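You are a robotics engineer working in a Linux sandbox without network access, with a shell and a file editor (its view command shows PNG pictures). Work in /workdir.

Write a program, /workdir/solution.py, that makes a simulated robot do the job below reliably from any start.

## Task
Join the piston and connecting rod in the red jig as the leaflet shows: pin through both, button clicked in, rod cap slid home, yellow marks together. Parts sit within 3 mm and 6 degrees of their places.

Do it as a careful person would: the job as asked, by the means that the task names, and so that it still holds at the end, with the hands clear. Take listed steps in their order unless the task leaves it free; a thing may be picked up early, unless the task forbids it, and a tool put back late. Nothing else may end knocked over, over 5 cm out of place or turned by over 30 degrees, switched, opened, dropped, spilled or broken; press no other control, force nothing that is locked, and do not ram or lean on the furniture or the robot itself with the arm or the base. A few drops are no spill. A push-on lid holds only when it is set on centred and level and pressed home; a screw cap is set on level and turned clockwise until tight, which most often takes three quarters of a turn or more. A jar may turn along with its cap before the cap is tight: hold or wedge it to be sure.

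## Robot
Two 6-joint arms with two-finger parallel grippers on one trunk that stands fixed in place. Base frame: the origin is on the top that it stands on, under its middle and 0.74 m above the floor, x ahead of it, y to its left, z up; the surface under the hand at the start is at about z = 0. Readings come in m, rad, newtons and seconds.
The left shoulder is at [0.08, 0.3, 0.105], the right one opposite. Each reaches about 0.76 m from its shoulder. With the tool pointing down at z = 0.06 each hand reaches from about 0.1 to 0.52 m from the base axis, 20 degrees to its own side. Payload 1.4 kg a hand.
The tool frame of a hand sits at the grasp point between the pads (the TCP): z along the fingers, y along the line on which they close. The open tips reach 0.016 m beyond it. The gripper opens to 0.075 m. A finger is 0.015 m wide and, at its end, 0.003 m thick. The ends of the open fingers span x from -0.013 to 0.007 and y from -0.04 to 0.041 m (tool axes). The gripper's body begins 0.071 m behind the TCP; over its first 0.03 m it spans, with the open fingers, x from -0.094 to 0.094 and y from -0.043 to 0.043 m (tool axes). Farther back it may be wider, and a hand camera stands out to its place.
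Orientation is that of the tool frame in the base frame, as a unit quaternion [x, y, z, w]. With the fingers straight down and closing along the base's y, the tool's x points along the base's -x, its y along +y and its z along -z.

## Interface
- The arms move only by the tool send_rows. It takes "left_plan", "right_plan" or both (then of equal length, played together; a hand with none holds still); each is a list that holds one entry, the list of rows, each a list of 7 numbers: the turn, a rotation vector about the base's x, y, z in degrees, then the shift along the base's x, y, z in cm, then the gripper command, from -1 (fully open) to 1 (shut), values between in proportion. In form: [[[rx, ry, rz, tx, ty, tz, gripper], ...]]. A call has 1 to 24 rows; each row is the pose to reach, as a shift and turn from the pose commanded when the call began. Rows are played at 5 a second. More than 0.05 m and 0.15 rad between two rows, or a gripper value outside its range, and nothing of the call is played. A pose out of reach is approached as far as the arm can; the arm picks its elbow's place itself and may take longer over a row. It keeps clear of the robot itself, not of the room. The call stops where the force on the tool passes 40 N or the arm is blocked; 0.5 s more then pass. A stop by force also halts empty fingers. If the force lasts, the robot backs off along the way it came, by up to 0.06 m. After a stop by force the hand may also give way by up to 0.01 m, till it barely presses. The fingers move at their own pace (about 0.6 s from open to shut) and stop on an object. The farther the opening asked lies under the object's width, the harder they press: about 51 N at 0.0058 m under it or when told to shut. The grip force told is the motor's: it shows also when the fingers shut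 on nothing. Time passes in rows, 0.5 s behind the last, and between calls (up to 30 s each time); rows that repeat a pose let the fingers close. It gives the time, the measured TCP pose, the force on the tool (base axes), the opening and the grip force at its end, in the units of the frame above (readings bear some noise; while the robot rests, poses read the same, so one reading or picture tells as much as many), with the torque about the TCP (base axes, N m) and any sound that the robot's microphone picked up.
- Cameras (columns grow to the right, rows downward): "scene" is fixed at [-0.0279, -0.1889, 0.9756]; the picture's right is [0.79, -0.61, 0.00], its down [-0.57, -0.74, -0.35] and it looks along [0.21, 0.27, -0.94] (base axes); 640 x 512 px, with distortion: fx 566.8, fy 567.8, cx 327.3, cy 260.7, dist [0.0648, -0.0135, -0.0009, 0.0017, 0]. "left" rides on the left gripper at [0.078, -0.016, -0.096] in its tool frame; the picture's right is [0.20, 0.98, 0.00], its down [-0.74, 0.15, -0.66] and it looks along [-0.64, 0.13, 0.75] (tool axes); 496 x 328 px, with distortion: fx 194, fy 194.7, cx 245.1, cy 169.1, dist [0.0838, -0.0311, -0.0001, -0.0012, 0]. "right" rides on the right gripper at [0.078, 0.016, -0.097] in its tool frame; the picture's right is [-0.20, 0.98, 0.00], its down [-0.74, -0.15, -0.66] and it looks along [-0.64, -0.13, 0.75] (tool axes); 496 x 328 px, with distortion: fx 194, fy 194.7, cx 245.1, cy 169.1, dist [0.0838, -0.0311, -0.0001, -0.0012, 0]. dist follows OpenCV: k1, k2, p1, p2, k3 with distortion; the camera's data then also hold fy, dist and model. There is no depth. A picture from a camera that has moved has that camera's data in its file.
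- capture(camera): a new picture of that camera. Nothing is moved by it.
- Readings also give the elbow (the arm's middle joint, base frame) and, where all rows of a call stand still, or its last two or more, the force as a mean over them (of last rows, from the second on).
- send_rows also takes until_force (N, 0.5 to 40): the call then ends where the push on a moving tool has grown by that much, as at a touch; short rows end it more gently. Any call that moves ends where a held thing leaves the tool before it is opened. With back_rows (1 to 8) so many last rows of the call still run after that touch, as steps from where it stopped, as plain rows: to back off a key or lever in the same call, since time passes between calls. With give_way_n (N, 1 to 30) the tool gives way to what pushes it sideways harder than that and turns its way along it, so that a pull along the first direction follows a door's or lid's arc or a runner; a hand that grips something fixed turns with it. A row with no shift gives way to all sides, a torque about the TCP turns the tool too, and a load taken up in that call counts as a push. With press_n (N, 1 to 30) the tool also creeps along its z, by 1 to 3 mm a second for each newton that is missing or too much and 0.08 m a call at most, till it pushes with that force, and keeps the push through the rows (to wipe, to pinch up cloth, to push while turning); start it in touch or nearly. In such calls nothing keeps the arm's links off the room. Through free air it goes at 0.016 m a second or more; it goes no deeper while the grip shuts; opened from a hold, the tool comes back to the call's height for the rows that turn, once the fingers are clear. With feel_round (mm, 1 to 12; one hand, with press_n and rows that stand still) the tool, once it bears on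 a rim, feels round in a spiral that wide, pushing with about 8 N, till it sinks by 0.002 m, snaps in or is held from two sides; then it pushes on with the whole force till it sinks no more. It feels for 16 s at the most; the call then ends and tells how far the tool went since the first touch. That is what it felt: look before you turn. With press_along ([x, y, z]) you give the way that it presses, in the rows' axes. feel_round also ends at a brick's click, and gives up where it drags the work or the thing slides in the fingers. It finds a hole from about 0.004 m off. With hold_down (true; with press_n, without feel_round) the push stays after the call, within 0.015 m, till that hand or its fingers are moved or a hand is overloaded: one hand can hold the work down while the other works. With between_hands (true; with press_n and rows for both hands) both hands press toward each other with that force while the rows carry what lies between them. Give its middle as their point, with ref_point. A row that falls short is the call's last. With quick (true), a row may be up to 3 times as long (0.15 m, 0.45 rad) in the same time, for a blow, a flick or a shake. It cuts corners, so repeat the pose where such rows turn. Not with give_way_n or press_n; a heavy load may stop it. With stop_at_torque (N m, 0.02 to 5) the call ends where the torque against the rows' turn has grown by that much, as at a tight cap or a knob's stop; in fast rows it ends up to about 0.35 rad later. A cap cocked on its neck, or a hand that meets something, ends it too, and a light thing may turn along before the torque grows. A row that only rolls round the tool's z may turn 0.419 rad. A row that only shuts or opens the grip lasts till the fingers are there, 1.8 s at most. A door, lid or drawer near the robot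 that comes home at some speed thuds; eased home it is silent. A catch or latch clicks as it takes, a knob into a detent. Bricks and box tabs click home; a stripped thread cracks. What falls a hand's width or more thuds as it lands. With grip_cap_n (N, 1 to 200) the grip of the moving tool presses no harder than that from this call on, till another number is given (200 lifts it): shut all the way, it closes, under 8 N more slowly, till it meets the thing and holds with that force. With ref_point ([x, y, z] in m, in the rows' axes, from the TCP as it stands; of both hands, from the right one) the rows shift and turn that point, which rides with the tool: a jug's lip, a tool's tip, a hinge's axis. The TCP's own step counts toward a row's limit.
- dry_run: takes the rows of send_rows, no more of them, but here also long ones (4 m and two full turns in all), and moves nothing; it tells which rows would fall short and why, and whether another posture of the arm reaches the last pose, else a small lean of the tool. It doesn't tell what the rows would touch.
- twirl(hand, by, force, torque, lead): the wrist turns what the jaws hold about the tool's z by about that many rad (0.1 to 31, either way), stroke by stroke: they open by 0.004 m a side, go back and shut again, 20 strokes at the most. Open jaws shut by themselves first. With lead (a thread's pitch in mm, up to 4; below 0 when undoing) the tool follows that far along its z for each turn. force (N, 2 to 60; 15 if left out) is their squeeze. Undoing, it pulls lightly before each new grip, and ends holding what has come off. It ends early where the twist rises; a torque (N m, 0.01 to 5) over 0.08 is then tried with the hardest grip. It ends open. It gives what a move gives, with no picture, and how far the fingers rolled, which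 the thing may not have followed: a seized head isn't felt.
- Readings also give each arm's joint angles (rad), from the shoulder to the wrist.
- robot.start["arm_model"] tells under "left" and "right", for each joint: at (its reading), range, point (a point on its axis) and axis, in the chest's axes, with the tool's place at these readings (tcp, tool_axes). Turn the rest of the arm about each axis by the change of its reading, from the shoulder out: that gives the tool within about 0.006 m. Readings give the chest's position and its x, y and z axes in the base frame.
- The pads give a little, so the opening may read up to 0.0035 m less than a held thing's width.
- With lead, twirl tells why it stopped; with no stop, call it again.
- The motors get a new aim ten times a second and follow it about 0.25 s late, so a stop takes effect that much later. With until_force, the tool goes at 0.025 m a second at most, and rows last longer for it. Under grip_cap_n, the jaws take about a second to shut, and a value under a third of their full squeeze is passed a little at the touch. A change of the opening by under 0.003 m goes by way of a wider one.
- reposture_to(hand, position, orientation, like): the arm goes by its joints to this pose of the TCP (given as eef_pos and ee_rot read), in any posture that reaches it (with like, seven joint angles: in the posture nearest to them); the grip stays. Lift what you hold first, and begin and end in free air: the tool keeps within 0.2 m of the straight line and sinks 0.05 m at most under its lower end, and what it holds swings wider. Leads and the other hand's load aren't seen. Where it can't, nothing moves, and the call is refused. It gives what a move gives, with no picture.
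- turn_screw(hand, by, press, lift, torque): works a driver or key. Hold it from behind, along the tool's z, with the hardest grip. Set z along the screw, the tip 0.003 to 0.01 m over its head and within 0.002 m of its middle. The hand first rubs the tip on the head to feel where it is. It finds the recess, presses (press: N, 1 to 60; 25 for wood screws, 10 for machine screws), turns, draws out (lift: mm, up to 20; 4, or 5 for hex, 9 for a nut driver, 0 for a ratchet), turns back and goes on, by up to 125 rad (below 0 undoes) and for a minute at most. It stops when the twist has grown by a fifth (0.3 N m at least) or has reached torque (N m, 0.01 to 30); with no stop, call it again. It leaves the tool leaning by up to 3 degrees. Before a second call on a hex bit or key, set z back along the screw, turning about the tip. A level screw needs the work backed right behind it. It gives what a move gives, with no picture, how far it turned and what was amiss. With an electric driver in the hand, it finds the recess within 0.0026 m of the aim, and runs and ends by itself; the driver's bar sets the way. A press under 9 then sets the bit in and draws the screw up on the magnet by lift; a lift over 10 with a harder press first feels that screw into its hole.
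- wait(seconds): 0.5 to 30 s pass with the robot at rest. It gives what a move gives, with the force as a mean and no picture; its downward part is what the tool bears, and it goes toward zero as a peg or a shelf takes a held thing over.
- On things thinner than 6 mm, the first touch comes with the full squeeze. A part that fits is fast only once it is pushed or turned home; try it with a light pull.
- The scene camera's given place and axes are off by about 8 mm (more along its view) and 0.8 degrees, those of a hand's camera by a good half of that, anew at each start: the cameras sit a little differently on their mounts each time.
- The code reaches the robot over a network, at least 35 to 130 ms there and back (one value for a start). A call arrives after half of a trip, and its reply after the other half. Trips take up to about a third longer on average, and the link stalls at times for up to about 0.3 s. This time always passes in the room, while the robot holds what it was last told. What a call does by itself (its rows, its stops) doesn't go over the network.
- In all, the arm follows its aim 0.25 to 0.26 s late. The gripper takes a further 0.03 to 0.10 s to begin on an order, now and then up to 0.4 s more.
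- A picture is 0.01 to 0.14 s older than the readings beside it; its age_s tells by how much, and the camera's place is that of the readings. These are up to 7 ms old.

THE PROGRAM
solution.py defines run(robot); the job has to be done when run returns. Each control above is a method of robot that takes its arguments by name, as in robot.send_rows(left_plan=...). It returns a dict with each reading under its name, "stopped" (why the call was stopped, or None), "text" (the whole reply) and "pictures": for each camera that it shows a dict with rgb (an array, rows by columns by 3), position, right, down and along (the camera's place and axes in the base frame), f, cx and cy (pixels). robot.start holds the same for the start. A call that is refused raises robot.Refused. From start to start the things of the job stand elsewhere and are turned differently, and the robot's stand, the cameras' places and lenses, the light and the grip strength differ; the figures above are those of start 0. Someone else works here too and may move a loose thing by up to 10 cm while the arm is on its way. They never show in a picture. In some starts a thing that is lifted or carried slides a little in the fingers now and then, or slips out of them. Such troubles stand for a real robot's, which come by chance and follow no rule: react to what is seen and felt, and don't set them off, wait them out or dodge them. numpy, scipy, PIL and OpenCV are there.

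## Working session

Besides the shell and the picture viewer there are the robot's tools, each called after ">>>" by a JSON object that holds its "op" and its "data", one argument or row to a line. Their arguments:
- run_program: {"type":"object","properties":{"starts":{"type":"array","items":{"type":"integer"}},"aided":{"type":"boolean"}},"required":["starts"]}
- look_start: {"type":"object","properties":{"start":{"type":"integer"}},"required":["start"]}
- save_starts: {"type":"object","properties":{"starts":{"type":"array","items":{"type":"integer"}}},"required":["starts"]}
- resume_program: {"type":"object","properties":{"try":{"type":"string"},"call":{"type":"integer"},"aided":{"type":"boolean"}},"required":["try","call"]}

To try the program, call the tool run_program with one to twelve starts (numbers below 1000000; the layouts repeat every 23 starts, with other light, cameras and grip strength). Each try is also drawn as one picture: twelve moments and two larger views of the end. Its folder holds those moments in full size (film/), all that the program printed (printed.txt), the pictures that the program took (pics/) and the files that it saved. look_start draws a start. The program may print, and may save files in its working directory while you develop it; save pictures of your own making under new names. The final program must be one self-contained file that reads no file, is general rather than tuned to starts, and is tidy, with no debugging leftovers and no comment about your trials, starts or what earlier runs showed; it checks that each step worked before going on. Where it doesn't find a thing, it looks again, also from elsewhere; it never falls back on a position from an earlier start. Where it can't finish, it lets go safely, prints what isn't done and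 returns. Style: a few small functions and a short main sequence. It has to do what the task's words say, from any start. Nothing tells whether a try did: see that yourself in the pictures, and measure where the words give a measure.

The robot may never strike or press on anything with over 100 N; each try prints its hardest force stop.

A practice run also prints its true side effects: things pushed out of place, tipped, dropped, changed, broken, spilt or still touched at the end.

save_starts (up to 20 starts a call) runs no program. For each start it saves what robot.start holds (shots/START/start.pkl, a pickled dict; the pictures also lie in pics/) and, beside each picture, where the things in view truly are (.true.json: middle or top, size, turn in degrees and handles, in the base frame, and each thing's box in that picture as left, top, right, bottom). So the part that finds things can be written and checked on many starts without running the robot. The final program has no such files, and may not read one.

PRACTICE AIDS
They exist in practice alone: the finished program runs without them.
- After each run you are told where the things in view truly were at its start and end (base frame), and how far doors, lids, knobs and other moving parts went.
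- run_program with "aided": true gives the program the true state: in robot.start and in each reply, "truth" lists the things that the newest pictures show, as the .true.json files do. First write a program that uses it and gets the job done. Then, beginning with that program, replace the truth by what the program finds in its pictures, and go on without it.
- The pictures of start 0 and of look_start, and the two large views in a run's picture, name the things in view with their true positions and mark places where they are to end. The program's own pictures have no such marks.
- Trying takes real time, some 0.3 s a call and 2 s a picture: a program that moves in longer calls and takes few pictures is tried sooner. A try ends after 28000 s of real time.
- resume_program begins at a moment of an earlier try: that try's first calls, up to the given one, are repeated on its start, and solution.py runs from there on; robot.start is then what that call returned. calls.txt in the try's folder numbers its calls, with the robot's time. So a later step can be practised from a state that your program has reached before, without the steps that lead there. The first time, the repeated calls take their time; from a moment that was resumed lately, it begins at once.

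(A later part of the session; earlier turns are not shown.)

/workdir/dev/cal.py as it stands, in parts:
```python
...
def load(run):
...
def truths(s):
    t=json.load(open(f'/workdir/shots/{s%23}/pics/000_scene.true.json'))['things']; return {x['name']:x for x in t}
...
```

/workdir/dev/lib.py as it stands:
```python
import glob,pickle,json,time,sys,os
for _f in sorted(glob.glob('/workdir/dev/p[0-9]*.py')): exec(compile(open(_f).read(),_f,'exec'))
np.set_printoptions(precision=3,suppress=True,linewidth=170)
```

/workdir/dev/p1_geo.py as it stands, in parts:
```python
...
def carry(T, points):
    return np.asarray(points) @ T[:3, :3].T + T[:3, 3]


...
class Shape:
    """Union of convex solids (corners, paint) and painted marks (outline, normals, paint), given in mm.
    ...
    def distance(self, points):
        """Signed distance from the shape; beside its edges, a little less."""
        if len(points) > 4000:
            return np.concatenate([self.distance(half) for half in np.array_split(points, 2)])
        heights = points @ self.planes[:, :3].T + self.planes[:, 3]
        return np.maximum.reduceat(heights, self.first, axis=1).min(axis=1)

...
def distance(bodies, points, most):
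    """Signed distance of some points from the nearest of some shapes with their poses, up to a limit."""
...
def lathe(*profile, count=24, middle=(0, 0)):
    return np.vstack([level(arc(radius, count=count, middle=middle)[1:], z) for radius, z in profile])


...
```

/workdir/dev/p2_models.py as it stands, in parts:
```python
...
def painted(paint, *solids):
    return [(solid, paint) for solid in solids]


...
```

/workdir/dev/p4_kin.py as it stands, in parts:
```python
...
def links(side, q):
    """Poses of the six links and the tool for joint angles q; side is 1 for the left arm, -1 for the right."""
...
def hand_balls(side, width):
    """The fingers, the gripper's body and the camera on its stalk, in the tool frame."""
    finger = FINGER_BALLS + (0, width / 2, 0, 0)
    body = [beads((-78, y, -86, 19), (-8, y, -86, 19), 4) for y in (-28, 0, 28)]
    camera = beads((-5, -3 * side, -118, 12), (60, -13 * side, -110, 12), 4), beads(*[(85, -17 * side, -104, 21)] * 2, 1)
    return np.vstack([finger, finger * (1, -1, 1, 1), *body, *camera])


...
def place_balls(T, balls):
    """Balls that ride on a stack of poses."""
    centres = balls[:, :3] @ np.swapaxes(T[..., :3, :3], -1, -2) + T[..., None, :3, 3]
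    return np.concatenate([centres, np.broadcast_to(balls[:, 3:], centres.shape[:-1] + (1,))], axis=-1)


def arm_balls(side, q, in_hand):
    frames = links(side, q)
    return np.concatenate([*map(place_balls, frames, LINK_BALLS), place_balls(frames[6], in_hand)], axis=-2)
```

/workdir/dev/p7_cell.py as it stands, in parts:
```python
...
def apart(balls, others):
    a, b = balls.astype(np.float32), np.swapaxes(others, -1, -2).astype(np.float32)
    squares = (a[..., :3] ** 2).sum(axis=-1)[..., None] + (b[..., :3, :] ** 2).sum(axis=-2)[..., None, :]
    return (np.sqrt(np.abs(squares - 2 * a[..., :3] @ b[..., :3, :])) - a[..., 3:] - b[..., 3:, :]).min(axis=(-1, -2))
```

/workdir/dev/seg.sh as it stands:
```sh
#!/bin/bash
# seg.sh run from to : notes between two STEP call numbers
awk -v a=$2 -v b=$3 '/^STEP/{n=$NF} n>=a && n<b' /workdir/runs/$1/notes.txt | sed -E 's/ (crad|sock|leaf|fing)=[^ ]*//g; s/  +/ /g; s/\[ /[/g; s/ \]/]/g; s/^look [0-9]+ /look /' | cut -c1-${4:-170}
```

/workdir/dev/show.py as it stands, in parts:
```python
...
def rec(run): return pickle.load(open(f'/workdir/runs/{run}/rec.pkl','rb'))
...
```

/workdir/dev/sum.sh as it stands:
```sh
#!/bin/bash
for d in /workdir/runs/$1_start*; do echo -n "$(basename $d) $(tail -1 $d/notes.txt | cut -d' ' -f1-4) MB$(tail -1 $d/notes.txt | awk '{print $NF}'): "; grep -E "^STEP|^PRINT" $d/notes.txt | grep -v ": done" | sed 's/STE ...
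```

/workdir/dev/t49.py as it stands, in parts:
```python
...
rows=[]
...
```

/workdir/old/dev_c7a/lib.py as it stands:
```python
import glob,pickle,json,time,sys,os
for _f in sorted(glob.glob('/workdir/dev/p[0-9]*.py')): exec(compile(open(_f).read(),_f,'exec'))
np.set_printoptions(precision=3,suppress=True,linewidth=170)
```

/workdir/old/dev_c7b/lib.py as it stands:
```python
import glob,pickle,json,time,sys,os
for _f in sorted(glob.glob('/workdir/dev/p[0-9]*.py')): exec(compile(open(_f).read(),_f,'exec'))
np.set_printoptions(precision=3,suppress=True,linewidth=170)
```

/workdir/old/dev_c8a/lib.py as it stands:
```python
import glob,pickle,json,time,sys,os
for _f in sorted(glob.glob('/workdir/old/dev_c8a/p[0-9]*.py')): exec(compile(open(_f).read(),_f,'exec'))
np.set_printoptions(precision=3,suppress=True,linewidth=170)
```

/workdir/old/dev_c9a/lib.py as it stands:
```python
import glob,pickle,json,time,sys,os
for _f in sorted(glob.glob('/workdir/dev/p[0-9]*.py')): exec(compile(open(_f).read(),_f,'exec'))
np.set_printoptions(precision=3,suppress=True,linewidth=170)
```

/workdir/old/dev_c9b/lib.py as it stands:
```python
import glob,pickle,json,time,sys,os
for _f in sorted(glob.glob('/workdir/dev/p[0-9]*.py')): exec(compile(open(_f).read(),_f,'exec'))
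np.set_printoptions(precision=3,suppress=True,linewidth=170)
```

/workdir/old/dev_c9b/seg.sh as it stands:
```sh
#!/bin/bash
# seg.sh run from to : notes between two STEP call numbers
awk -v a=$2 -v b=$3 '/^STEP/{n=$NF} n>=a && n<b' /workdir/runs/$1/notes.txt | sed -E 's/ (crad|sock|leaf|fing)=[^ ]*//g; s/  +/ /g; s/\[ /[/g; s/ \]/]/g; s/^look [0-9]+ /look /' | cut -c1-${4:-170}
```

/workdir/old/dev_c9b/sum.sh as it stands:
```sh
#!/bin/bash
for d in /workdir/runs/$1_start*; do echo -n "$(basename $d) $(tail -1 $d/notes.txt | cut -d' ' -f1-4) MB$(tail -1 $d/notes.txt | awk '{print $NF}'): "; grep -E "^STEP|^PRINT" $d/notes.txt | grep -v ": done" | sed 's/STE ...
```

>>> {"op": "run_program", "data": {
  "starts": [213,215,217,218,222,225]
}}

```text
start 213: the program ran to its end; ended at 957 s after 300 calls; force stops 0; side effects: none; picture: runs/027_start213/film.png
truly, at the start (base frame, m): piston middle [0.172, 0.234, 0.038], turned -154.0 degrees; connecting rod middle [0.373, 0.087, 0.01], turned -72.0 degrees; gudgeon pin middle [0.377, -0.376, 0.024], turned 36.0 degrees; rod cap middle [0.121, -0.076, 0.01], turned 22.0 degrees; pin button middle [0.346, -0.284, 0.008], turned 151.0 degrees; rod nut carton middle [0.613, -0.399, 0.027], turned -88.0 degrees; leaflet middle [0.576, 0.075, 0.133], turned -83.0 degrees; scraper ring carton middle [0.623, 0.489, 0.04], turned -96.0 degrees; rod nut carton middle [0.608, -0.575, 0.027], turned -86.0 degrees; scraper ring carton middle [0.623, 0.582, 0.04], turned -86.0 degrees; scraper ring carton middle [0.62, 0.675, 0.04], turned -87.0 degrees
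truly, at the end (base frame, m): piston middle [0.255, 0.14, 0.052], turned -90.0 degrees; connecting rod middle [0.255, 0.057, 0.051], turned -90.0 degrees; rod cap middle [0.256, -0.018, 0.052], turned -90.0 degrees; pin button middle [0.255, 0.136, 0.083], turned 124.0 degrees

start 215: the program ran to its end; ended at 1030 s after 305 calls; force stops 0; side effects: none; picture: runs/027_start215/film.png
truly, at the start (base frame, m): piston middle [0.32, 0.404, 0.039], turned 65.0 degrees; connecting rod middle [0.367, -0.039, 0.01], turned -67.0 degrees; gudgeon pin middle [0.078, -0.142, 0.024], turned 74.0 degrees; rod cap middle [0.224, -0.157, 0.01], turned -85.0 degrees; pin button middle [0.327, -0.264, 0.008], turned -63.0 degrees; rod nut carton middle [0.613, -0.399, 0.027], turned -88.0 degrees; leaflet middle [0.566, 0.044, 0.133], turned -94.0 degrees; scraper ring carton middle [0.623, 0.489, 0.04], turned -96.0 degrees; rod nut carton middle [0.608, -0.575, 0.027], turned -86.0 degrees; scraper ring carton middle [0.623, 0.582, 0.04], turned -86.0 degrees; scraper ring carton middle [0.62, 0.675, 0.04], turned -87.0 degrees
truly, at the end (base frame, m): piston middle [0.255, 0.14, 0.052], turned -90.0 degrees; connecting rod middle [0.255, 0.057, 0.051], turned -90.0 degrees; rod cap middle [0.255, -0.018, 0.052], turned -90.0 degrees; pin button middle [0.255, 0.136, 0.083], turned 168.0 degrees
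Setback: the left arm was held up: stopped in row 8 (left hand): the held thing left the tool; the commanded pose is now the measured one.
To report: the piston slipped from the fingers and was dropped.

start 217: the program ran to its end; ended at 1257 s after 384 calls; force stops 0; side effects: none; picture: runs/027_start217/film.png
truly, at the start (base frame, m): piston middle [0.354, 0.298, 0.038], turned 1.0 degrees; connecting rod middle [0.155, 0.04, 0.01], turned 92.0 degrees; gudgeon pin middle [0.339, 0.035, 0.009], turned -88.0 degrees; rod cap middle [0.414, -0.263, 0.01], turned -2.0 degrees; pin button middle [0.419, -0.17, 0.008], turned -165.0 degrees; leaflet middle [0.547, 0.084, 0.133], turned -84.0 degrees; rod nut carton middle [0.613, -0.399, 0.027], turned -88.0 degrees; rod nut carton middle [0.624, -0.487, 0.027], turned -87.0 degrees; rod nut carton middle [0.608, -0.575, 0.027], turned -86.0 degrees; scraper ring carton middle [0.623, 0.582, 0.04], turned -86.0 degrees; scraper ring carton middle [0.62, 0.675, 0.04], turned -87.0 degrees
truly, at the end (base frame, m): piston middle [0.255, 0.14, 0.052], turned -90.0 degrees; connecting rod middle [0.255, 0.058, 0.051], turned -90.0 degrees; rod cap middle [0.256, -0.018, 0.052], turned -90.0 degrees; pin button middle [0.255, 0.136, 0.083], turned 154.0 degrees
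Setback: the left arm was held up: stopped in row 8 (left hand): the held thing left the tool; the commanded pose is now the measured one.
To report: the piston slipped from the fingers and was dropped.

start 218: the program ran to its end; ended at 1081 s after 315 calls; force stops 0; side effects: none; picture: runs/027_start218/film.png
truly, at the start (base frame, m): piston middle [0.346, 0.329, 0.038], turned 162.0 degrees; connecting rod middle [0.356, -0.082, 0.01], turned -93.0 degrees; gudgeon pin middle [0.345, -0.258, 0.024], turned 27.0 degrees; rod cap middle [0.21, -0.209, 0.01], turned 148.0 degrees; pin button middle [0.435, -0.164, 0.008], turned 75.0 degrees; scraper ring carton middle [0.623, 0.439, 0.04], turned -96.0 degrees; rod nut carton middle [0.613, -0.449, 0.027], turned -88.0 degrees; leaflet middle [0.583, -0.005, 0.133], turned -86.0 degrees; rod nut carton middle [0.624, -0.537, 0.027], turned -87.0 degrees; rod nut carton middle [0.608, -0.625, 0.027], turned -86.0 degrees; scraper ring carton middle [0.62, 0.625, 0.04], turned -87.0 degrees
truly, at the end (base frame, m): piston middle [0.255, 0.09, 0.052], turned -90.0 degrees; connecting rod middle [0.255, 0.008, 0.051], turned -90.0 degrees; rod cap middle [0.256, -0.068, 0.052], turned -90.0 degrees; pin button middle [0.255, 0.086, 0.083], turned -136.0 degrees
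Setback: the right arm was held up: stopped in row 8 (right hand): the held thing left the tool; the commanded pose is now the measured one.
To report: the cap slipped from the fingers and was dropped.

start 222: the program ran to its end; ended at 930 s after 280 calls; force stops 0; side effects: none; picture: runs/027_start222/film.png
truly, at the start (base frame, m): piston middle [0.25, 0.337, 0.038], turned -11.0 degrees; connecting rod middle [0.282, 0.007, 0.01], turned -73.0 degrees; gudgeon pin middle [0.002, -0.193, 0.024], turned 159.0 degrees; rod cap middle [0.254, -0.183, 0.01], turned 161.0 degrees; pin button middle [0.168, -0.168, 0.011], turned -144.0 degrees; rod nut carton middle [0.513, -0.399, 0.027], turned -88.0 degrees; rod nut carton middle [0.524, -0.487, 0.027], turned -87.0 degrees; leaflet middle [0.483, 0.032, 0.133], turned -84.0 degrees; rod nut carton middle [0.508, -0.575, 0.027], turned -86.0 degrees; scraper ring carton middle [0.523, 0.582, 0.04], turned -86.0 degrees; scraper ring carton middle [0.52, 0.675, 0.04], turned -87.0 degrees
truly, at the end (base frame, m): piston middle [0.155, 0.14, 0.052], turned -90.0 degrees; connecting rod middle [0.155, 0.057, 0.051], turned -90.0 degrees; rod cap middle [0.156, -0.018, 0.052], turned -90.0 degrees; pin button middle [0.155, 0.136, 0.083], turned -124.0 degrees; rod nut carton middle [0.513, -0.399, 0.027], turned -88.0 degrees; rod nut carton middle [0.524, -0.487, 0.027], turned -87.0 degrees; rod nut carton middle [0.508, -0.575, 0.027], turned -86.0 degrees
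Setback: the button is not under the hand.

start 225: the program ran to its end; ended at 588 s after 138 calls; force stops 0; side effects: none; picture: runs/027_start225/film.png
truly, at the start (base frame, m): piston middle [0.159, 0.305, 0.025], turned 5.0 degrees; connecting rod middle [0.357, -0.012, 0.01], turned -89.0 degrees; gudgeon pin middle [0.384, -0.228, 0.024], turned -117.0 degrees; rod cap middle [0.184, -0.147, 0.01], turned 41.0 degrees; pin button middle [0.187, -0.288, 0.008], turned -70.0 degrees; rod nut carton middle [0.613, -0.399, 0.027], turned -88.0 degrees; leaflet middle [0.571, 0.077, 0.133], turned -93.0 degrees; scraper ring carton middle [0.623, 0.489, 0.04], turned -96.0 degrees; rod nut carton middle [0.608, -0.575, 0.027], turned -86.0 degrees; scraper ring carton middle [0.623, 0.582, 0.04], turned -86.0 degrees; scraper ring carton middle [0.62, 0.675, 0.04], turned -87.0 degrees
truly, at the end (base frame, m): piston middle [0.159, 0.305, 0.025], turned 5.0 degrees; connecting rod middle [0.357, -0.012, 0.01], turned -89.0 degrees; gudgeon pin middle [0.384, -0.228, 0.024], turned -117.0 degrees; rod cap middle [0.184, -0.147, 0.01], turned 41.0 degrees; pin button middle [0.187, -0.288, 0.008], turned -70.0 degrees
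Setback: the left arm was held up: out of reach.
Setback: the left arm was held up: out of reach.
Setback: the left arm was held up: out of reach.
Setback: the left arm was held up: out of reach.
Setback: the left arm was held up: out of reach.
Setback: the left arm was held up: out of reach.
Setback: the left arm was held up: out of reach.
Setback: the left arm was held up: out of reach.
Setback: the left arm was held up: out of reach.
piston in the cradle: NOT done
pin through piston and rod: NOT done
button clicked in: NOT done
cap slid home: NOT done
```

```bash
cd /workdir/dev; ./sum.sh 027; ./seg.sh 027_start225 20 90 200 | head -50; cat t38.py; ./r t38.py 027 | cut -c1-250 | head -30
```

```text
027_start213 wall 2002 cpu 442 MB514: survey@0;find_parts@18;seat_piston@48;lay_rod@112;slide_rod@135;insert_pin@168;insert_button@194;push_button@238;lay_cap@249;slide_cap@272;retire@299;
027_start215 wall 2121 cpu 493 MB532: survey@0;find_parts@20;seat_piston@50;!stopped in row 8 (left hand): the held ;PRINT To report: the piston slipped from;seat_piston@94;lay_rod@127;slide_rod@154;insert_pin@182;insert_button@209;lay_cap@259;slide_cap@281;retire@304;
027_start217 wall 2493 cpu 572 MB578: survey@0;find_parts@18;seat_piston@46;!stopped in row 8 (left hand): the held ;PRINT To report: the piston slipped from;seat_piston@94;lay_rod@136;slide_rod@180;insert_pin@206;insert_button@267;push_button@316;lay_cap@325;slide_cap@355;retire@383;
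027_start218 wall 2205 cpu 581 MB499: survey@0;find_parts@19;seat_piston@51;lay_rod@102;slide_rod@126;insert_pin@153;insert_button@178;push_button@205;lay_cap@216;!stopped in row 8 (right hand): the held;PRINT To report: the cap slipped from th;lay_cap@243;slide_cap@290;retire@314;
027_start222 wall 1978 cpu 433 MB521: survey@0;find_parts@18;seat_piston@49;lay_rod@78;slide_rod@103;insert_pin@131;insert_button@173;!the button is not under the hand.;insert_button@185;lay_cap@229;slide_cap@255;retire@279;
027_start225 wall 1181 cpu 262 MB437: survey@0;find_parts@18;seat_piston@45;!out of reach.;seat_piston@54;!out of reach.;seat_piston@64;!out of reach.;seat_piston@74;!out of reach.;seat_piston@84;!out of reach.;seat_piston@95;!out of reach.;seat_piston@104;!out of reach.;seat_piston@115;!out of reach.;seat_piston@126;!out of reach.;retire@137;PRINT piston in the cradle: NOT done;PRINT pin through piston and rod: NOT do;PRINT button clicked in: NOT done;PRINT cap slid home: NOT done;
STEP seat_piston call 45
look right c48 pist=0.46/1.0/2
take piston left lean 45 open 75 c48 piston [0.161 0.306 0.023] tilt 90
PRINT Setback: the left arm was held up: out of reach.
after c54: 
STEP seat_piston call 54
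look right c58 pist=0.60/0.9/7
take piston left lean 35 open 75 c58 piston [0.16 0.306 0.024] tilt 90
PRINT Setback: the left arm was held up: out of reach.
after c64: 
STEP seat_piston call 64
look right c69 pist=0.53/1.0/0
take piston left lean 45 open 75 c69 piston [0.16 0.306 0.024] tilt 90
PRINT Setback: the left arm was held up: out of reach.
after c74: 
STEP seat_piston call 74
look right c78 pist=0.48/1.0/0
take piston left lean 35 open 75 c78 piston [0.16 0.306 0.024] tilt 90
PRINT Setback: the left arm was held up: out of reach.
after c84: 
STEP seat_piston call 84
look right c89 pist=0.55/1.0/2
take piston left lean 45 open 75 c89 piston [0.16 0.306 0.024] tilt 90
PRINT Setback: the left arm was held up: out of reach.
after c95: 
"t38 run : what happened round drops and stops"
from lib import *
for f in sorted(glob.glob(f'/workdir/runs/{sys.argv[1]}*/rec.pkl')):
    R=pickle.load(open(f,'rb')); C=R['calls']; run=f.split('/')[-2]
    for i,(k,kw,r) in enumerate(C):
        if r.get('heard') and 'snap' not in str(r['heard']): print(run,i,'heard',r['heard'])
        for a,b in r.items():
            if 'out of reach' in a: print(run,i,a[:5],b[:90],r[a.split()[0]+'_eef_pos'],np.array(r[a.split()[0]+'_joint angles'])[JOINTS].round(2))
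        if r.get('stopped') and 'left the tool' in r['stopped']:
            arm=[a for a in ('left','right') if a+'_plan' in kw][0]; held=[l for l in R['looks'] if l['call']<i+8]
            name=next((w for w in re.findall(r'To report: the (\w+)',open(f.replace('rec.pkl','notes.txt')).read())[sum('left the tool' in str(c[2].get('stopped')) for c in C[:i]):]),'') if (re:=__import__('re')) else ''
            print(run,i,name,r['stopped'][:30])
            for j in range(i-4,i+2):
                k,kw,r=C[j]; t=r.get('truth'); t=t['things'] if isinstance(t,dict) else t or []
                print('    ',j,k,r.get('time_s'),len(kw.get(arm+'_plan',[[]])[0]),r.get(arm+'_eef_pos'),r.get(arm+'_gripper_width'),r.get(arm+'_gripper_force'),[(x['centre'],x['tilt']) for x in t if x['name']=={'piston':'piston','rod':'connecting rod','pin':'gudgeon pin','button':'pin button','cap':'rod cap'}.get(name)][:1])
027_start215 81 piston stopped in row 8 (left hand): 
     77 capture None 0 None None None []
     78 send_rows 436.9 5 [0.3717, 0.3285, 0.1022] 0.0638 0.1 []
     79 send_rows 439.3 9 [0.3729, 0.3276, 0.0657] 0.0638 0.2 []
     80 send_rows 440.9 5 [0.3729, 0.3274, 0.066] 0.0438 60.3 []
     81 send_rows 443.6 8 [0.3764, 0.328, 0.1204] 0.0 45.7 []
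     82 reposture_to 444.3 0 [0.3765, 0.328, 0.1203] 0.0 45.3 []
027_start217 81 piston stopped in row 8 (left hand): 
     77 capture None 0 None None None []
     78 send_rows 450.6 5 [0.3696, 0.409, 0.1] 0.0638 0.1 []
     79 send_rows 453.0 9 [0.3693, 0.4079, 0.0637] 0.0638 0.0 []
     80 send_rows 454.6 5 [0.3693, 0.4082, 0.0642] 0.0437 53.0 []
     81 send_rows 457.1 8 [0.3719, 0.4091, 0.1186] 0.0 35.7 []
     82 reposture_to 457.9 0 [0.3719, 0.409, 0.1186] 0.0 36.1 []
027_start218 230 cap stopped in row 8 (right hand):
     226 send_rows 828.8 5 [0.2269, -0.1793, 0.0242] 0.033 0.4 []
     227 send_rows 830.4 5 [0.2267, -0.1789, 0.0241] 0.033 0.1 []
     228 send_rows 831.9 5 [0.2267, -0.1783, 0.0243] 0.033 0.3 []
     229 send_rows 833.5 5 [0.2272, -0.1774, 0.0244] 0.0197 57.6 []
     230 send_rows 836.1 8 [0.2294, -0.1774, 0.0796] 0.0 44.1 []
     231 reposture_to 836.9 0 [0.2294, -0.1774, 0.0796] 0.0 44.7 []
027_start225 52 left  row 2 (row 2: the arm would meet the robot's body; short by 0.006 m and 0.035 rad) [0.1612, 0.3502, 0.0765] [-1.17  0.09  2.3   1.41  1.23  0.42]
027_start225 62 left  row 14 (row 14: the arm would meet the robot's body; short by 0.006 m and 0.017 rad) [0.1722, 0.2771, 0.0867] [ 0.9  -0.05  2.3   1.42  1.91 -0.46]
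027_start225 72 left  row 23 (row 23: the arm would meet the robot's body; short by 0.006 m and 0.017 rad) [0.1635, 0.3442, 0.0843] [-1.13  0.1   2.29  1.45  1.22  0.44]
027_start225 82 left  row 16 (row 16: the arm would meet the robot's body; short by 0.011 m and 0.07 rad) [0.1631, 0.2709, 0.0812] [ 0.94 -0.05  2.32  1.4   1.87 -0.4 ]
027_start225 93 left  row 4 (row 4: the arm would meet the robot's body; short by 0.007 m and 0.035 rad) [0.1693, 0.3391, 0.083] [-1.14  0.1   2.32  1.43  1.17  0.46]
027_start225 102 left  row 22 (row 22: the arm would meet the robot's body; short by 0.006 m and 0.035 rad) [0.1568, 0.3481, 0.0816] [-1.16  0.08  2.29  1.44  1.26  0.45]
027_start225 113 left  row 14 (row 14: the arm would meet the robot's body; short by 0.005 m and 0.035 rad) [0.1653, 0.273, 0.0854] [ 0.92 -0.05  2.3   1.42  1.88 -0.42]
027_start225 124 left  row 12 (row 12: the arm would meet the robot's body; short by 0.006 m and 0.035 rad) [0.1733, 0.2769, 0.0873] [ 0.91 -0.06  2.31  1.41  1.93 -0.41]
027_start225 135 left  row 1 (row 1: the arm would meet the robot's body; short by 0.007 m and 0.035 rad) [0.1663, 0.3434, 0.0868] [-1.16  0.09  2.3   1.45  1.18  0.42]
```

```bash
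cd /workdir/dev; cat t49.py; grep -E "^take piston|set_down|width" ../runs/021_start18/notes.txt | head -5; sed -n '/^STEP seat_piston/,$p' ../runs/027_start225/notes.txt | grep -c .; cat > /tmp/b.py <<'EOF'
from t10 import *
for run,a,b in(('021_start18',45,70),('027_start225',48,64)):
    R=rec(run)
    for m in R['moves']:
        if a<=m['call']<=b and m['arm']=='left':
            T=links(1,m['q'])[6]; print(run,m['call'],m['q'].round(2),T[:3,3].round(3),T[:3,2].round(2),T[:3,0].round(2))
    for i in range(a,b):
        k,kw,r=R['calls'][i]
        if 'left_plan' in kw: print(i,len(kw['left_plan'][0]),r['left_gripper_width'],r['left_eef_pos'],np.array(r['left_joint angles'])[JOINTS].round(2),[v for x,v in r.items() if 'reach' in x])
EOF
./r /tmp/b.py | cut -c1-200
```

```text
"margins to the mast: refused against reached postures"
from lib import *
f='/tmp/post.pkl'
if not os.path.exists(f):
    P=[]
    for g in sorted(glob.glob('/workdir/runs/0[12][0-9]_start*/rec.pkl')):
        run=g.split('/')[-2]
        if int(run[:3])<18: continue
        for i,(k,kw,r) in enumerate(pickle.load(open(g,'rb'))['calls']):
            for n,sd in (('left',1),('right',-1)):
                if n+'_plan' in kw: P.append((run,i,sd,np.array(r[n+'_joint angles'])[JOINTS],r[n+'_gripper_width'],any('out of reach' in a and "robot's body" in b for a,b in r.items())))
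    pickle.dump(P,open(f,'wb'))
P=pickle.load(open(f,'rb')); MAST=Shape(painted(PLAIN, lathe((52, 0), (52, 50), (44, 100), count=12, middle=(-8, 0)),np.vstack([lathe((48, 90), count=8, middle=(-8, 0)), lathe((60, 190), count=8, middle=(-50, 0)),lathe((46, 640), count=8, middle=(-250, 0))])),step=200)
rows=[]
for run,i,sd,q,w,bad in P:
    T=links(sd,q)[6]; B=arm_balls(sd,q,hand_balls(sd,w)); b=place_balls(T,BERTH_BALLS)
    d=MAST.distance(B[:,:3])-B[:,3]; e=MAST.distance(b[:,:3])-b[:,3]
    rows.append((d.min(),e.min(),apart(b,B[:8]),run,i,bad,B[d.argmin(),:3],carry(inv(T),B[d.argmin(),:3]),d.argmin(),w))
for r in sorted(rows,key=lambda r:r[0]):
    if r[5] and r[0]<.09 or r[0]<.045: print(f'{r[0]*1000:.0f} berth {r[1]*1000:.0f} own {r[2]*1000:.0f}',r[3],r[4],'BAD' if r[5] else '',r[6],(r[7]*1000).round(),r[8],r[9])
print([(r[3],r[4],round(r[2]*1000)) for r in rows if r[5] and r[0]>=.09])
take piston left lean 35 open 75 c50 piston [0.19  0.349 0.025] tilt 90 | true off [ 0. -0. -0.] tilt 90
  width 50.4 in hand [ 0.   0.   0.4  0.  -2.4  0. ]
set_down lean 55 at [0.418 0.328 0.038] tilt 90
take piston left lean 36 open 75 c74 piston [0.189 0.296 0.025] tilt 89 | true off [1. 1. 0.] tilt 90
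  width 50.4 in hand [-0.8  0.  -0.2  0.  -5.1  0. ]
52
021_start18 49 [-1.23 -0.07  2.19  1.39  1.33  0.69] [0.166 0.399 0.09 ] [ 0.11 -0.41 -0.91] [ 0.36 -0.83  0.42]
021_start18 51 [-1.08  0.13  2.16  1.41  1.28  0.56] [0.183 0.378 0.079] [ 0.01 -0.59 -0.81] [ 0.15 -0.8   0.58]
021_start18 53 [-1.07  0.16  2.19  1.34  1.28  0.56] [0.183 0.377 0.063] [ 0.01 -0.58 -0.81] [ 0.13 -0.81  0.58]
021_start18 54 [-1.07  0.24  2.25  1.2   1.27  0.56] [0.184 0.378 0.029] [ 0.02 -0.58 -0.81] [ 0.14 -0.8   0.58]
021_start18 55 [-1.07  0.24  2.25  1.19  1.27  0.56] [0.184 0.379 0.029] [ 0.02 -0.58 -0.82] [ 0.14 -0.81  0.57]
021_start18 56 [-1.07  0.23  2.25  1.19  1.27  0.58] [0.186 0.38  0.029] [ 0.02 -0.57 -0.82] [ 0.16 -0.81  0.57]
021_start18 58 [-1.07  0.13  2.15  1.4   1.27  0.59] [0.188 0.381 0.078] [ 0.03 -0.57 -0.82] [ 0.16 -0.81  0.57]
021_start18 63 [-0.83 -0.2   1.94  1.43  1.33  0.37] [0.217 0.39  0.152] [ 0.16 -0.18 -0.97] [-0.36 -0.93  0.11]
021_start18 64 [-0.91 -0.83  2.    1.4   1.31  0.14] [0.171 0.362 0.214] [ 0.52  0.25 -0.81] [-0.41 -0.76 -0.5 ]
021_start18 66 [ 0.05 -0.81  2.    1.39  1.85 -0.1 ] [0.184 0.344 0.214] [ 0.53  0.25 -0.81] [-0.85  0.14 -0.51]
021_start18 68 [ 0.38 -0.02  2.07  1.43  1.89 -0.69] [0.233 0.315 0.111] [-0.17  0.41 -0.9 ] [-0.39  0.81  0.44]
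49 19 0.0749 [0.1664, 0.3988, 0.0897] [-1.23 -0.07  2.19  1.39  1.33  0.69] []
51 11 0.0749 [0.1825, 0.3783, 0.0788] [-1.08  0.13  2.15  1.41  1.28  0.56] []
53 5 0.0749 [0.1829, 0.377, 0.0627] [-1.07  0.16  2.19  1.34  1.28  0.56] []
54 9 0.0749 [0.1844, 0.3782, 0.0291] [-1.07  0.24  2.26  1.2   1.27  0.56] []
55 5 0.0749 [0.1845, 0.379, 0.0286] [-1.07  0.24  2.25  1.19  1.27  0.56] []
56 5 0.0749 [0.1859, 0.3794, 0.0293] [-1.07  0.23  2.25  1.19  1.27  0.58] []
57 5 0.0504 [0.1854, 0.3798, 0.0292] [-1.07  0.24  2.25  1.19  1.27  0.58] []
58 9 0.0504 [0.1876, 0.381, 0.0781] [-1.07  0.13  2.15  1.4   1.27  0.59] []
60 24 0.0 [0.2165, 0.3904, 0.1526] [-0.84 -0.21  1.94  1.43  1.33  0.37] []
62 3 0.0 [0.2166, 0.3901, 0.1522] [-0.84 -0.2   1.94  1.43  1.33  0.37] []
63 4 0.0 [0.2169, 0.3898, 0.1522] [-0.83 -0.2   1.94  1.43  1.33  0.37] []
64 11 0.0 [0.1707, 0.3624, 0.214] [-0.91 -0.83  2.    1.4   1.31  0.14] []
66 15 0.0 [0.1837, 0.3436, 0.2143] [ 0.05 -0.81  2.    1.39  1.85 -0.1 ] []
68 19 0.0 [0.2326, 0.3155, 0.1109] [ 0.38 -0.02  2.07  1.43  1.89 -0.69] []
027_start225 54 [-1.17  0.06  2.26  1.47  1.22  0.42] [0.163 0.355 0.091] [ 0.09 -0.65 -0.76] [ 0.1  -0.75  0.66]
027_start225 55 [-1.   -0.63  1.78  1.36  1.57 -0.  ] [0.152 0.444 0.256] [ 0.33  0.5  -0.8 ] [-0.43 -0.67 -0.6 ]
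027_start225 64 [ 0.9  -0.09  2.24  1.48  1.91 -0.46] [0.176 0.272 0.104] [-0.02  0.55 -0.83] [-0.12  0.83  0.55]
51 24 0.0749 [0.1741, 0.372, 0.0781] [-1.17  0.05  2.24  1.37  1.21  0.44] []
52 4 0.0749 [0.1612, 0.3502, 0.0765] [-1.17  0.09  2.3   1.41  1.23  0.42] ["row 2 (row 2: the arm would meet the robot's body; short by 0.006 m and 0.035 rad)"]
54 6 0.0749 [0.1628, 0.3549, 0.0911] [-1.17  0.06  2.26  1.47  1.23  0.42] []
55 22 0.0749 [0.1525, 0.4438, 0.2555] [-1.   -0.63  1.78  1.36  1.57 -0.  ] []
61 24 0.0749 [0.2518, 0.3105, 0.1573] [ 0.3  -0.25  1.96  1.36  1.88 -0.38] []
62 16 0.0749 [0.1722, 0.2771, 0.0867] [ 0.9  -0.05  2.3   1.42  1.91 -0.46] ["row 14 (row 14: the arm would meet the robot's body; short by 0.006 m and 0.017 rad)"]
```

View /workdir/runs/027_start225/film.png

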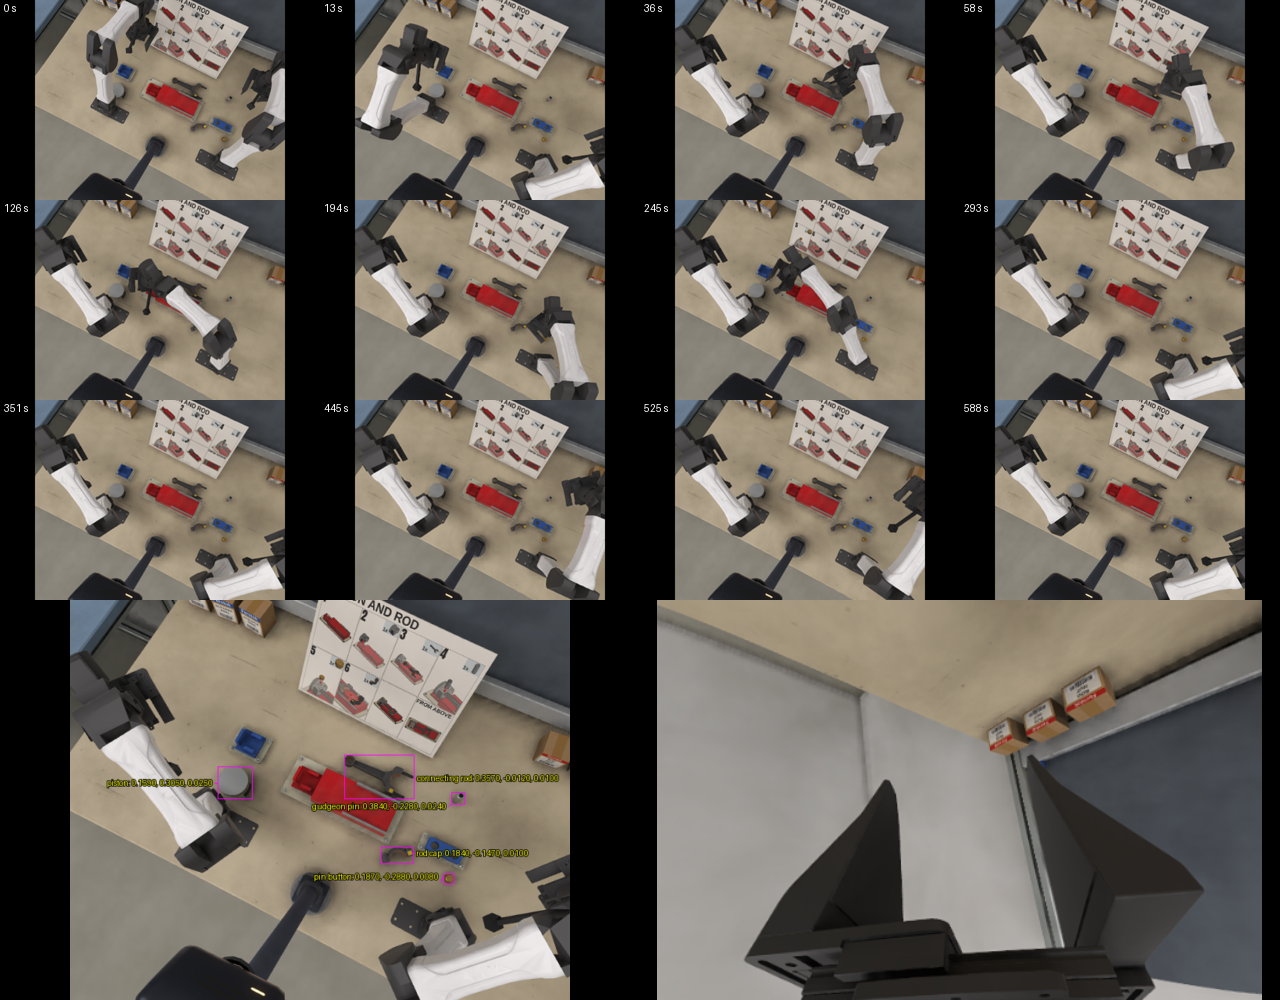

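```bash
cd /workdir/dev; ./r -c "
from cal import *
print(truths(18)['piston'])" | cut -c1-200; rm -f /tmp/post.pkl; ./r t49.py | tail -1 | cut -c1-1500; cat > t56.py <<'EOF'
"own-body margins: refused against reached postures"
from lib import *
P=pickle.load(open('/tmp/post.pkl','rb')); rows=[]
for run,i,sd,q,w,bad in P:
    T=links(sd,q)[6]; B=arm_balls(sd,q,hand_balls(sd,w)); b=place_balls(T,BERTH_BALLS)
    n=len(FINGER_BALLS); op=place_balls(T,hand_balls(sd,.075)[:2*n])
    D=np.linalg.norm(op[:,None,:3]-B[:8,:3],axis=2)-op[:,3:]-B[:8,3]; k,j=np.unravel_index(D.argmin(),D.shape)
    rows.append((D.min(),apart(B[20:],B[:8]),apart(b,B[:8]),run,i,bad,w,carry(inv(T),op[k,:3]),j,op[k,2]))
for r in sorted(rows,key=lambda r:r[0]):
    if r[5] or r[0]<.026: print(f'open {r[0]*1000:.0f} actual {r[1]*1000:.0f} berth {r[2]*1000:.0f}',r[3][:3],r[3][9:],r[4],'BAD' if r[5] else '',f'w{r[6]*1000:.0f}',(r[7]*1000).round(),r[8],f'z{r[9]:.2f}')
EOF
./r t56.py | head -90
```

```text
{'name': 'piston', 'centre': [0.159, 0.305, 0.025], 'size': [0.05, 0.077, 0.077], 'yaw': 5.0, 'tilt': 90, 'foot_top_z': [0.0, 0.05], 'box': [193, 222, 228, 266]}
[('020_start15', 196, 8), ('020_start15', 205, 13), ('021_start18', 247, 3), ('021_start18', 253, 2), ('021_start18', 259, -1), ('021_start18', 266, 4), ('021_start18', 272, 3), ('023_start119', 266, 20), ('027_start225', 52, 7), ('027_start225', 62, 5), ('027_start225', 72, 4), ('027_start225', 82, 5), ('027_start225', 93, 2), ('027_start225', 102, 4), ('027_start225', 113, 5), ('027_start225', 124, 6), ('027_start225', 135, 3)]
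open 9 actual 9 berth -1 021 18 259 BAD w75 [  0.  52. -58.] 2 z0.12
open 9 actual 21 berth -3 026 3 183  w50 [-80.  50. -61.] 2 z0.10
open 12 actual 12 berth 2 027 225 95  w75 [  0.  52. -58.] 3 z0.12
open 12 actual 12 berth 2 027 225 93 BAD w75 [  0.  53. -58.] 3 z0.12
open 12 actual 12 berth 2 021 18 253 BAD w75 [ -0. -52. -58.] 2 z0.12
open 12 actual 12 berth 3 021 18 272 BAD w75 [  0. -52. -58.] 2 z0.12
open 13 actual 13 berth 3 027 225 137  w75 [ -0.  52. -58.] 3 z0.13
open 13 actual 13 berth 3 027 225 135 BAD w75 [  0.  52. -58.] 3 z0.13
open 13 actual 11 berth 5 027 225 82 BAD w75 [  4. -42. -21.] 2 z0.10
open 14 actual 14 berth 4 027 225 102 BAD w75 [ -0.  52. -58.] 3 z0.13
open 14 actual 14 berth 4 027 225 104  w75 [ 5. 40. -3.] 2 z0.09
open 14 actual 14 berth 3 021 18 247 BAD w75 [-20.  52. -59.] 2 z0.12
open 14 actual 14 berth 4 027 225 72 BAD w75 [ -0.  52. -58.] 3 z0.13
open 14 actual 14 berth 4 021 18 266 BAD w75 [  0. -52. -58.] 2 z0.12
open 14 actual 14 berth 5 027 225 115  w75 [  5. -40.  -3.] 2 z0.09
open 14 actual 14 berth 4 027 225 74  w75 [  0.  52. -58.] 3 z0.13
open 14 actual 31 berth 5 020 8 369  w41 [  0.  53. -58.] 2 z0.12
open 14 actual 14 berth 5 027 225 113 BAD w75 [  4. -42. -21.] 2 z0.10
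open 14 actual 14 berth 5 021 18 76  w75 [  0. -53. -58.] 3 z0.14
open 15 actual 15 berth 8 027 225 84  w75 [  5. -40.   4.] 2 z0.10
open 15 actual 15 berth 5 027 225 62 BAD w75 [  0. -53. -58.] 3 z0.13
open 16 actual 26 berth 4 026 3 185  w50 [-80.  49. -61.] 1 z0.05
open 16 actual 16 berth 7 021 18 78  w75 [  0. -53. -58.] 2 z0.12
open 16 actual 28 berth 7 021 18 81  w50 [  0. -53. -58.] 3 z0.14
open 17 actual 27 berth 5 020 15 169  w37 [  0. -52. -58.] 2 z0.11
open 17 actual 16 berth 6 027 225 124 BAD w75 [  0. -53. -58.] 3 z0.13
open 17 actual 28 berth 5 020 15 170  w18 [ -0. -52. -58.] 2 z0.11
open 17 actual 17 berth 7 021 18 79  w75 [  0. -52. -58.] 2 z0.09
open 17 actual 35 berth 7 021 18 280  w35 [ -0. -52. -58.] 2 z0.11
open 17 actual 17 berth 8 020 8 367  w75 [  0.  53. -58.] 2 z0.13
open 17 actual 17 berth 7 027 225 52 BAD w75 [  0.  53. -58.] 3 z0.12
open 17 actual 28 berth 8 021 18 80  w50 [  0. -53. -58.] 2 z0.09
open 18 actual 32 berth 8 020 8 370  w41 [ -0.  53. -58.] 2 z0.08
open 18 actual 19 berth 5 026 3 188  w73 [-80.  50. -61.] 2 z0.10
open 18 actual 42 berth 8 021 18 286  w21 [ -0. -53. -58.] 2 z0.12
open 18 actual 44 berth 9 020 8 372  w21 [  0.  53. -58.] 2 z0.13
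open 18 actual 27 berth 6 026 3 96  w51 [-80.  49. -61.] 2 z0.11
open 18 actual 33 berth 9 020 8 371  w21 [ -0.  52. -58.] 2 z0.08
open 18 actual 18 berth 8 027 225 126  w75 [ -0. -53. -58.] 3 z0.15
open 19 actual 19 berth 9 021 18 278  w75 [  0. -53. -58.] 2 z0.12
open 19 actual 19 berth 9 027 225 54  w75 [  0.  52. -58.] 3 z0.13
open 19 actual 27 berth 7 026 3 186  w50 [-80.  49. -61.] 1 z0.05
open 20 actual 39 berth 11 020 8 357  w21 [  0. -53. -58.] 2 z0.09
open 20 actual 20 berth 10 021 18 277  w75 [  0. -53. -58.] 3 z0.15
open 20 actual 20 berth 10 027 225 134  w75 [  0.  53. -58.] 3 z0.13
open 20 actual 36 berth 11 020 8 360  w41 [ -0. -53. -58.] 2 z0.13
open 20 actual 20 berth 10 021 18 246  w75 [-20.  52. -59.] 2 z0.12
open 20 actual 37 berth 11 020 8 358  w21 [ -0. -52. -58.] 2 z0.08
open 20 actual 36 berth 11 020 8 359  w41 [  0. -52. -58.] 2 z0.08
open 20 actual 20 berth 10 027 225 64  w75 [  0. -52. -58.] 3 z0.15
open 22 actual 39 berth 12 021 18 281  w35 [  0. -52. -58.] 1 z0.07
open 22 actual 40 berth 12 021 18 282  w35 [  0. -53. -58.] 1 z0.07
open 22 actual 40 berth 12 021 18 283  w35 [  0. -53. -58.] 1 z0.07
open 22 actual 48 berth 13 020 8 355  w21 [ -0. -53. -58.] 2 z0.13
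open 23 actual 40 berth 13 021 18 284  w35 [ -0. -53. -58.] 1 z0.07
open 23 actual 45 berth 13 021 18 285  w21 [  0. -53. -58.] 1 z0.07
open 23 actual 41 berth 13 025 4 205  w18 [  0. -53. -58.] 2 z0.09
open 24 actual 33 berth 12 026 3 101  w0 [-80.  50. -61.] 2 z0.13
open 24 actual 34 berth 14 020 15 168  w37 [ -0. -53. -58.] 2 z0.14
open 24 actual 24 berth 21 021 42 49  w75 [ 5. 39. 10.] 2 z0.13
open 25 actual 24 berth 20 024 3 75  w75 [  5. -40.  -3.] 2 z0.12
open 25 actual 25 berth 15 021 18 255  w75 [ -0. -53. -58.] 3 z0.17
open 25 actual 25 berth 15 021 18 31  w75 [  0. -52. -58.] 3 z0.17
open 25 actual 25 berth 16 026 3 615  w75 [ -0. -52. -58.] 3 z0.16
open 25 actual 25 berth 13 026 3 111  w75 [-80. -49. -61.] 2 z0.11
open 26 actual 26 berth 13 026 3 142  w75 [-80. -50. -61.] 2 z0.11
open 26 actual 26 berth 14 026 3 98 BAD w0 [-80.  50. -61.] 2 z0.08
open 26 actual 26 berth 14 026 3 100  w0 [-80.  50. -61.] 2 z0.08
open 30 actual 35 berth 18 026 3 145 BAD w64 [-80. -49. -61.] 2 z0.08
open 30 actual 57 berth 21 025 8 256 BAD w18 [ -0.  53. -58.] 2 z0.14
open 31 actual 36 berth 18 026 3 162 BAD w64 [-80. -50. -61.] 2 z0.08
open 31 actual 36 berth 19 026 3 114 BAD w64 [-80. -50. -61.] 2 z0.08
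open 31 actual 36 berth 19 026 3 129 BAD w64 [-80. -50. -61.] 2 z0.08
open 31 actual 37 berth 19 026 3 154 BAD w64 [-80. -50. -61.] 2 z0.08
open 33 actual 38 berth 20 026 3 137 BAD w64 [-80. -49. -61.] 2 z0.08
open 36 actual 48 berth 24 021 18 109 BAD w50 [-40.  51. -60.] 2 z0.10
open 87 actual 17 berth 13 020 15 205 BAD w9 [  0. -52. -58.] 2 z0.15
open 105 actual 12 berth 8 020 15 196 BAD w10 [  0. -52. -58.] 2 z0.16
open 109 actual 89 berth 55 020 9 203 BAD w37 [ -0. -52. -58.] 2 z0.15
open 120 actual 44 berth 40 020 9 211 BAD w37 [ -0.  52. -58.] 2 z0.15
open 121 actual 24 berth 20 023 119 266 BAD w9 [  0. -53. -58.] 2 z0.15
open 143 actual 120 berth 116 019 2 238 BAD w30 [  0.  52. -58.] 2 z0.09
open 145 actual 121 berth 117 025 2 79 BAD w24 [  0.  53. -58.] 2 z0.09
open 145 actual 121 berth 117 025 2 71 BAD w24 [  0.  52. -58.] 2 z0.09
open 163 actual 112 berth 84 020 1 191 BAD w75 [ -0. -52. -58.] 2 z0.13
open 183 actual 84 berth 80 025 13 88 BAD w18 [  0.  52. -58.] 3 z0.12
```

```bash
cd /workdir/dev; cat > t57.py <<'EOF'
"own-body margins by the commanded posture, split by hand part; and to the mast"
from lib import *
f='/tmp/post2.pkl'
if not os.path.exists(f):
    P=[]
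    for g in sorted(glob.glob('/workdir/runs/02[0-9]_start*/rec.pkl')):
        run=g.split('/')[-2]; R=pickle.load(open(g,'rb')); C=R['calls']
        for m in R['moves']:
            r=C[m['call']][2]; P.append((run,m['call'],1 if m['arm']=='left' else -1,m['goal'],r[m['arm']+'_gripper_width'],False))
        for i,(k,kw,r) in enumerate(C):
            for n,sd in (('left',1),('right',-1)):
                if n+'_plan' in kw and any('out of reach' in a and "robot's body" in b for a,b in r.items()): P.append((run,i,sd,np.array(r[n+'_joint angles'])[JOINTS],r[n+'_gripper_width'],True))
    pickle.dump(P,open(f,'wb'))
P=pickle.load(open(f,'rb')); rows=[]; n=2*len(FINGER_BALLS)
MAST=Shape(painted(PLAIN, lathe((52, 0), (52, 50), (44, 100), count=12, middle=(-8, 0)),np.vstack([lathe((48, 90), count=8, middle=(-8, 0)), lathe((60, 190), count=8, middle=(-50, 0)),lathe((46, 640), count=8, middle=(-250, 0))])),step=200)
for run,i,sd,q,w,bad in P:
    B=arm_balls(sd,q,hand_balls(sd,w)); k=len(B)-len(hand_balls(sd,w)); H=B[k:]
    rows.append((apart(H[:n],B[:8]),apart(H[n:n+12],B[:8]),apart(H[n+12:],B[:8]),(MAST.distance(B[4:,:3])-B[4:,3]).min(),run,i,bad,w))
print(k,len(rows))
for j,name in enumerate(('fingers','body','camera','mast')):
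    ok=sorted((r for r in rows if not r[6]),key=lambda r:r[j])
    print(name,'ok:',' '.join(f'{r[j]*1000:.0f}({r[4][1:3]}_{r[4][9:]})' for r in ok[:22]),'| under 30:',sum(r[j]<.03 for r in ok))
for r in rows:
    if r[6] and not r[4].startswith('027'): print('BAD',r[4],r[5],(np.array(r[:4])*1000).round())
for sd in(1,): B=arm_balls(sd,FOLDED,hand_balls(sd,.075)); print('folded',apart(B[20:],B[:8]))
EOF
./r t57.py
```

```text
23 8684
fingers ok: 10(27_225) 12(27_225) 13(27_225) 14(27_225) 14(27_225) 14(27_225) 15(21_18) 15(27_225) 16(27_225) 16(20_8) 17(27_225) 17(21_18) 17(21_18) 19(26_3) 19(21_18) 23(21_18) 23(26_3) 23(26_3) 25(21_42) 26(26_3) 26(26_3) 26(21_18) | under 30: 48
body ok: 23(26_3) 27(26_3) 28(20_15) 28(26_3) 28(26_3) 29(26_3) 32(20_8) 32(26_3) 38(26_3) 39(20_8) 39(20_8) 39(20_8) 39(26_3) 39(26_3) 39(27_225) 39(26_3) 40(26_3) 40(26_3) 41(27_225) 41(27_225) 41(21_18) 41(27_225) | under 30: 6
camera ok: 13(20_15) 14(27_225) 15(27_225) 18(27_218) 18(27_218) 18(27_222) 18(21_45) 18(27_218) 18(27_218) 18(27_218) 18(27_218) 19(26_3) 19(20_15) 20(21_45) 21(26_0) 21(24_6) 21(24_6) 21(27_225) 21(24_6) 21(24_6) 21(24_6) 21(24_6) | under 30: 67
mast ok: -18(20_9) -13(20_9) -13(20_9) -6(20_9) -4(20_9) -4(20_8) -3(20_8) -2(20_9) -1(20_8) 1(20_8) 2(20_8) 3(20_1) 3(20_15) 3(21_39) 3(20_15) 3(20_15) 4(21_39) 4(20_1) 4(27_222) 5(25_2) 5(23_117) 6(20_15) | under 30: 236
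BAD 020_start1 191 [163. 157. 112. -11.]
BAD 020_start15 196 [ 99. 104.  12. 128.]
BAD 020_start15 205 [ 94.  96.  17. 118.]
BAD 020_start9 203 [117. 120.  89.   2.]
BAD 020_start9 211 [124. 126.  44. -18.]
BAD 021_start18 109 [48. 48. 84. 49.]
BAD 021_start18 247 [ 14.  35.  73. 137.]
BAD 021_start18 253 [ 12.  36.  79. 199.]
BAD 021_start18 259 [  9.  27.  28. 123.]
BAD 021_start18 266 [ 14.  32.  75. 142.]
BAD 021_start18 272 [ 12.  35.  81. 141.]
BAD 023_start119 266 [116. 118.  24. 222.]
BAD 025_start13 88 [181. 180.  84.  23.]
BAD 025_start2 71 [164. 156. 121.   7.]
BAD 025_start2 79 [164. 156. 121.   8.]
BAD 025_start8 256 [57. 60. 89. 30.]
BAD 026_start3 98 [57. 26. 87. 88.]
BAD 026_start3 114 [36. 39. 95. 32.]
BAD 026_start3 129 [36. 39. 88. 43.]
BAD 026_start3 137 [38. 41. 98. 28.]
BAD 026_start3 145 [35. 38. 93. 33.]
BAD 026_start3 154 [37. 40. 88. 43.]
BAD 026_start3 162 [36. 39. 96. 30.]
folded 0.067318454
```

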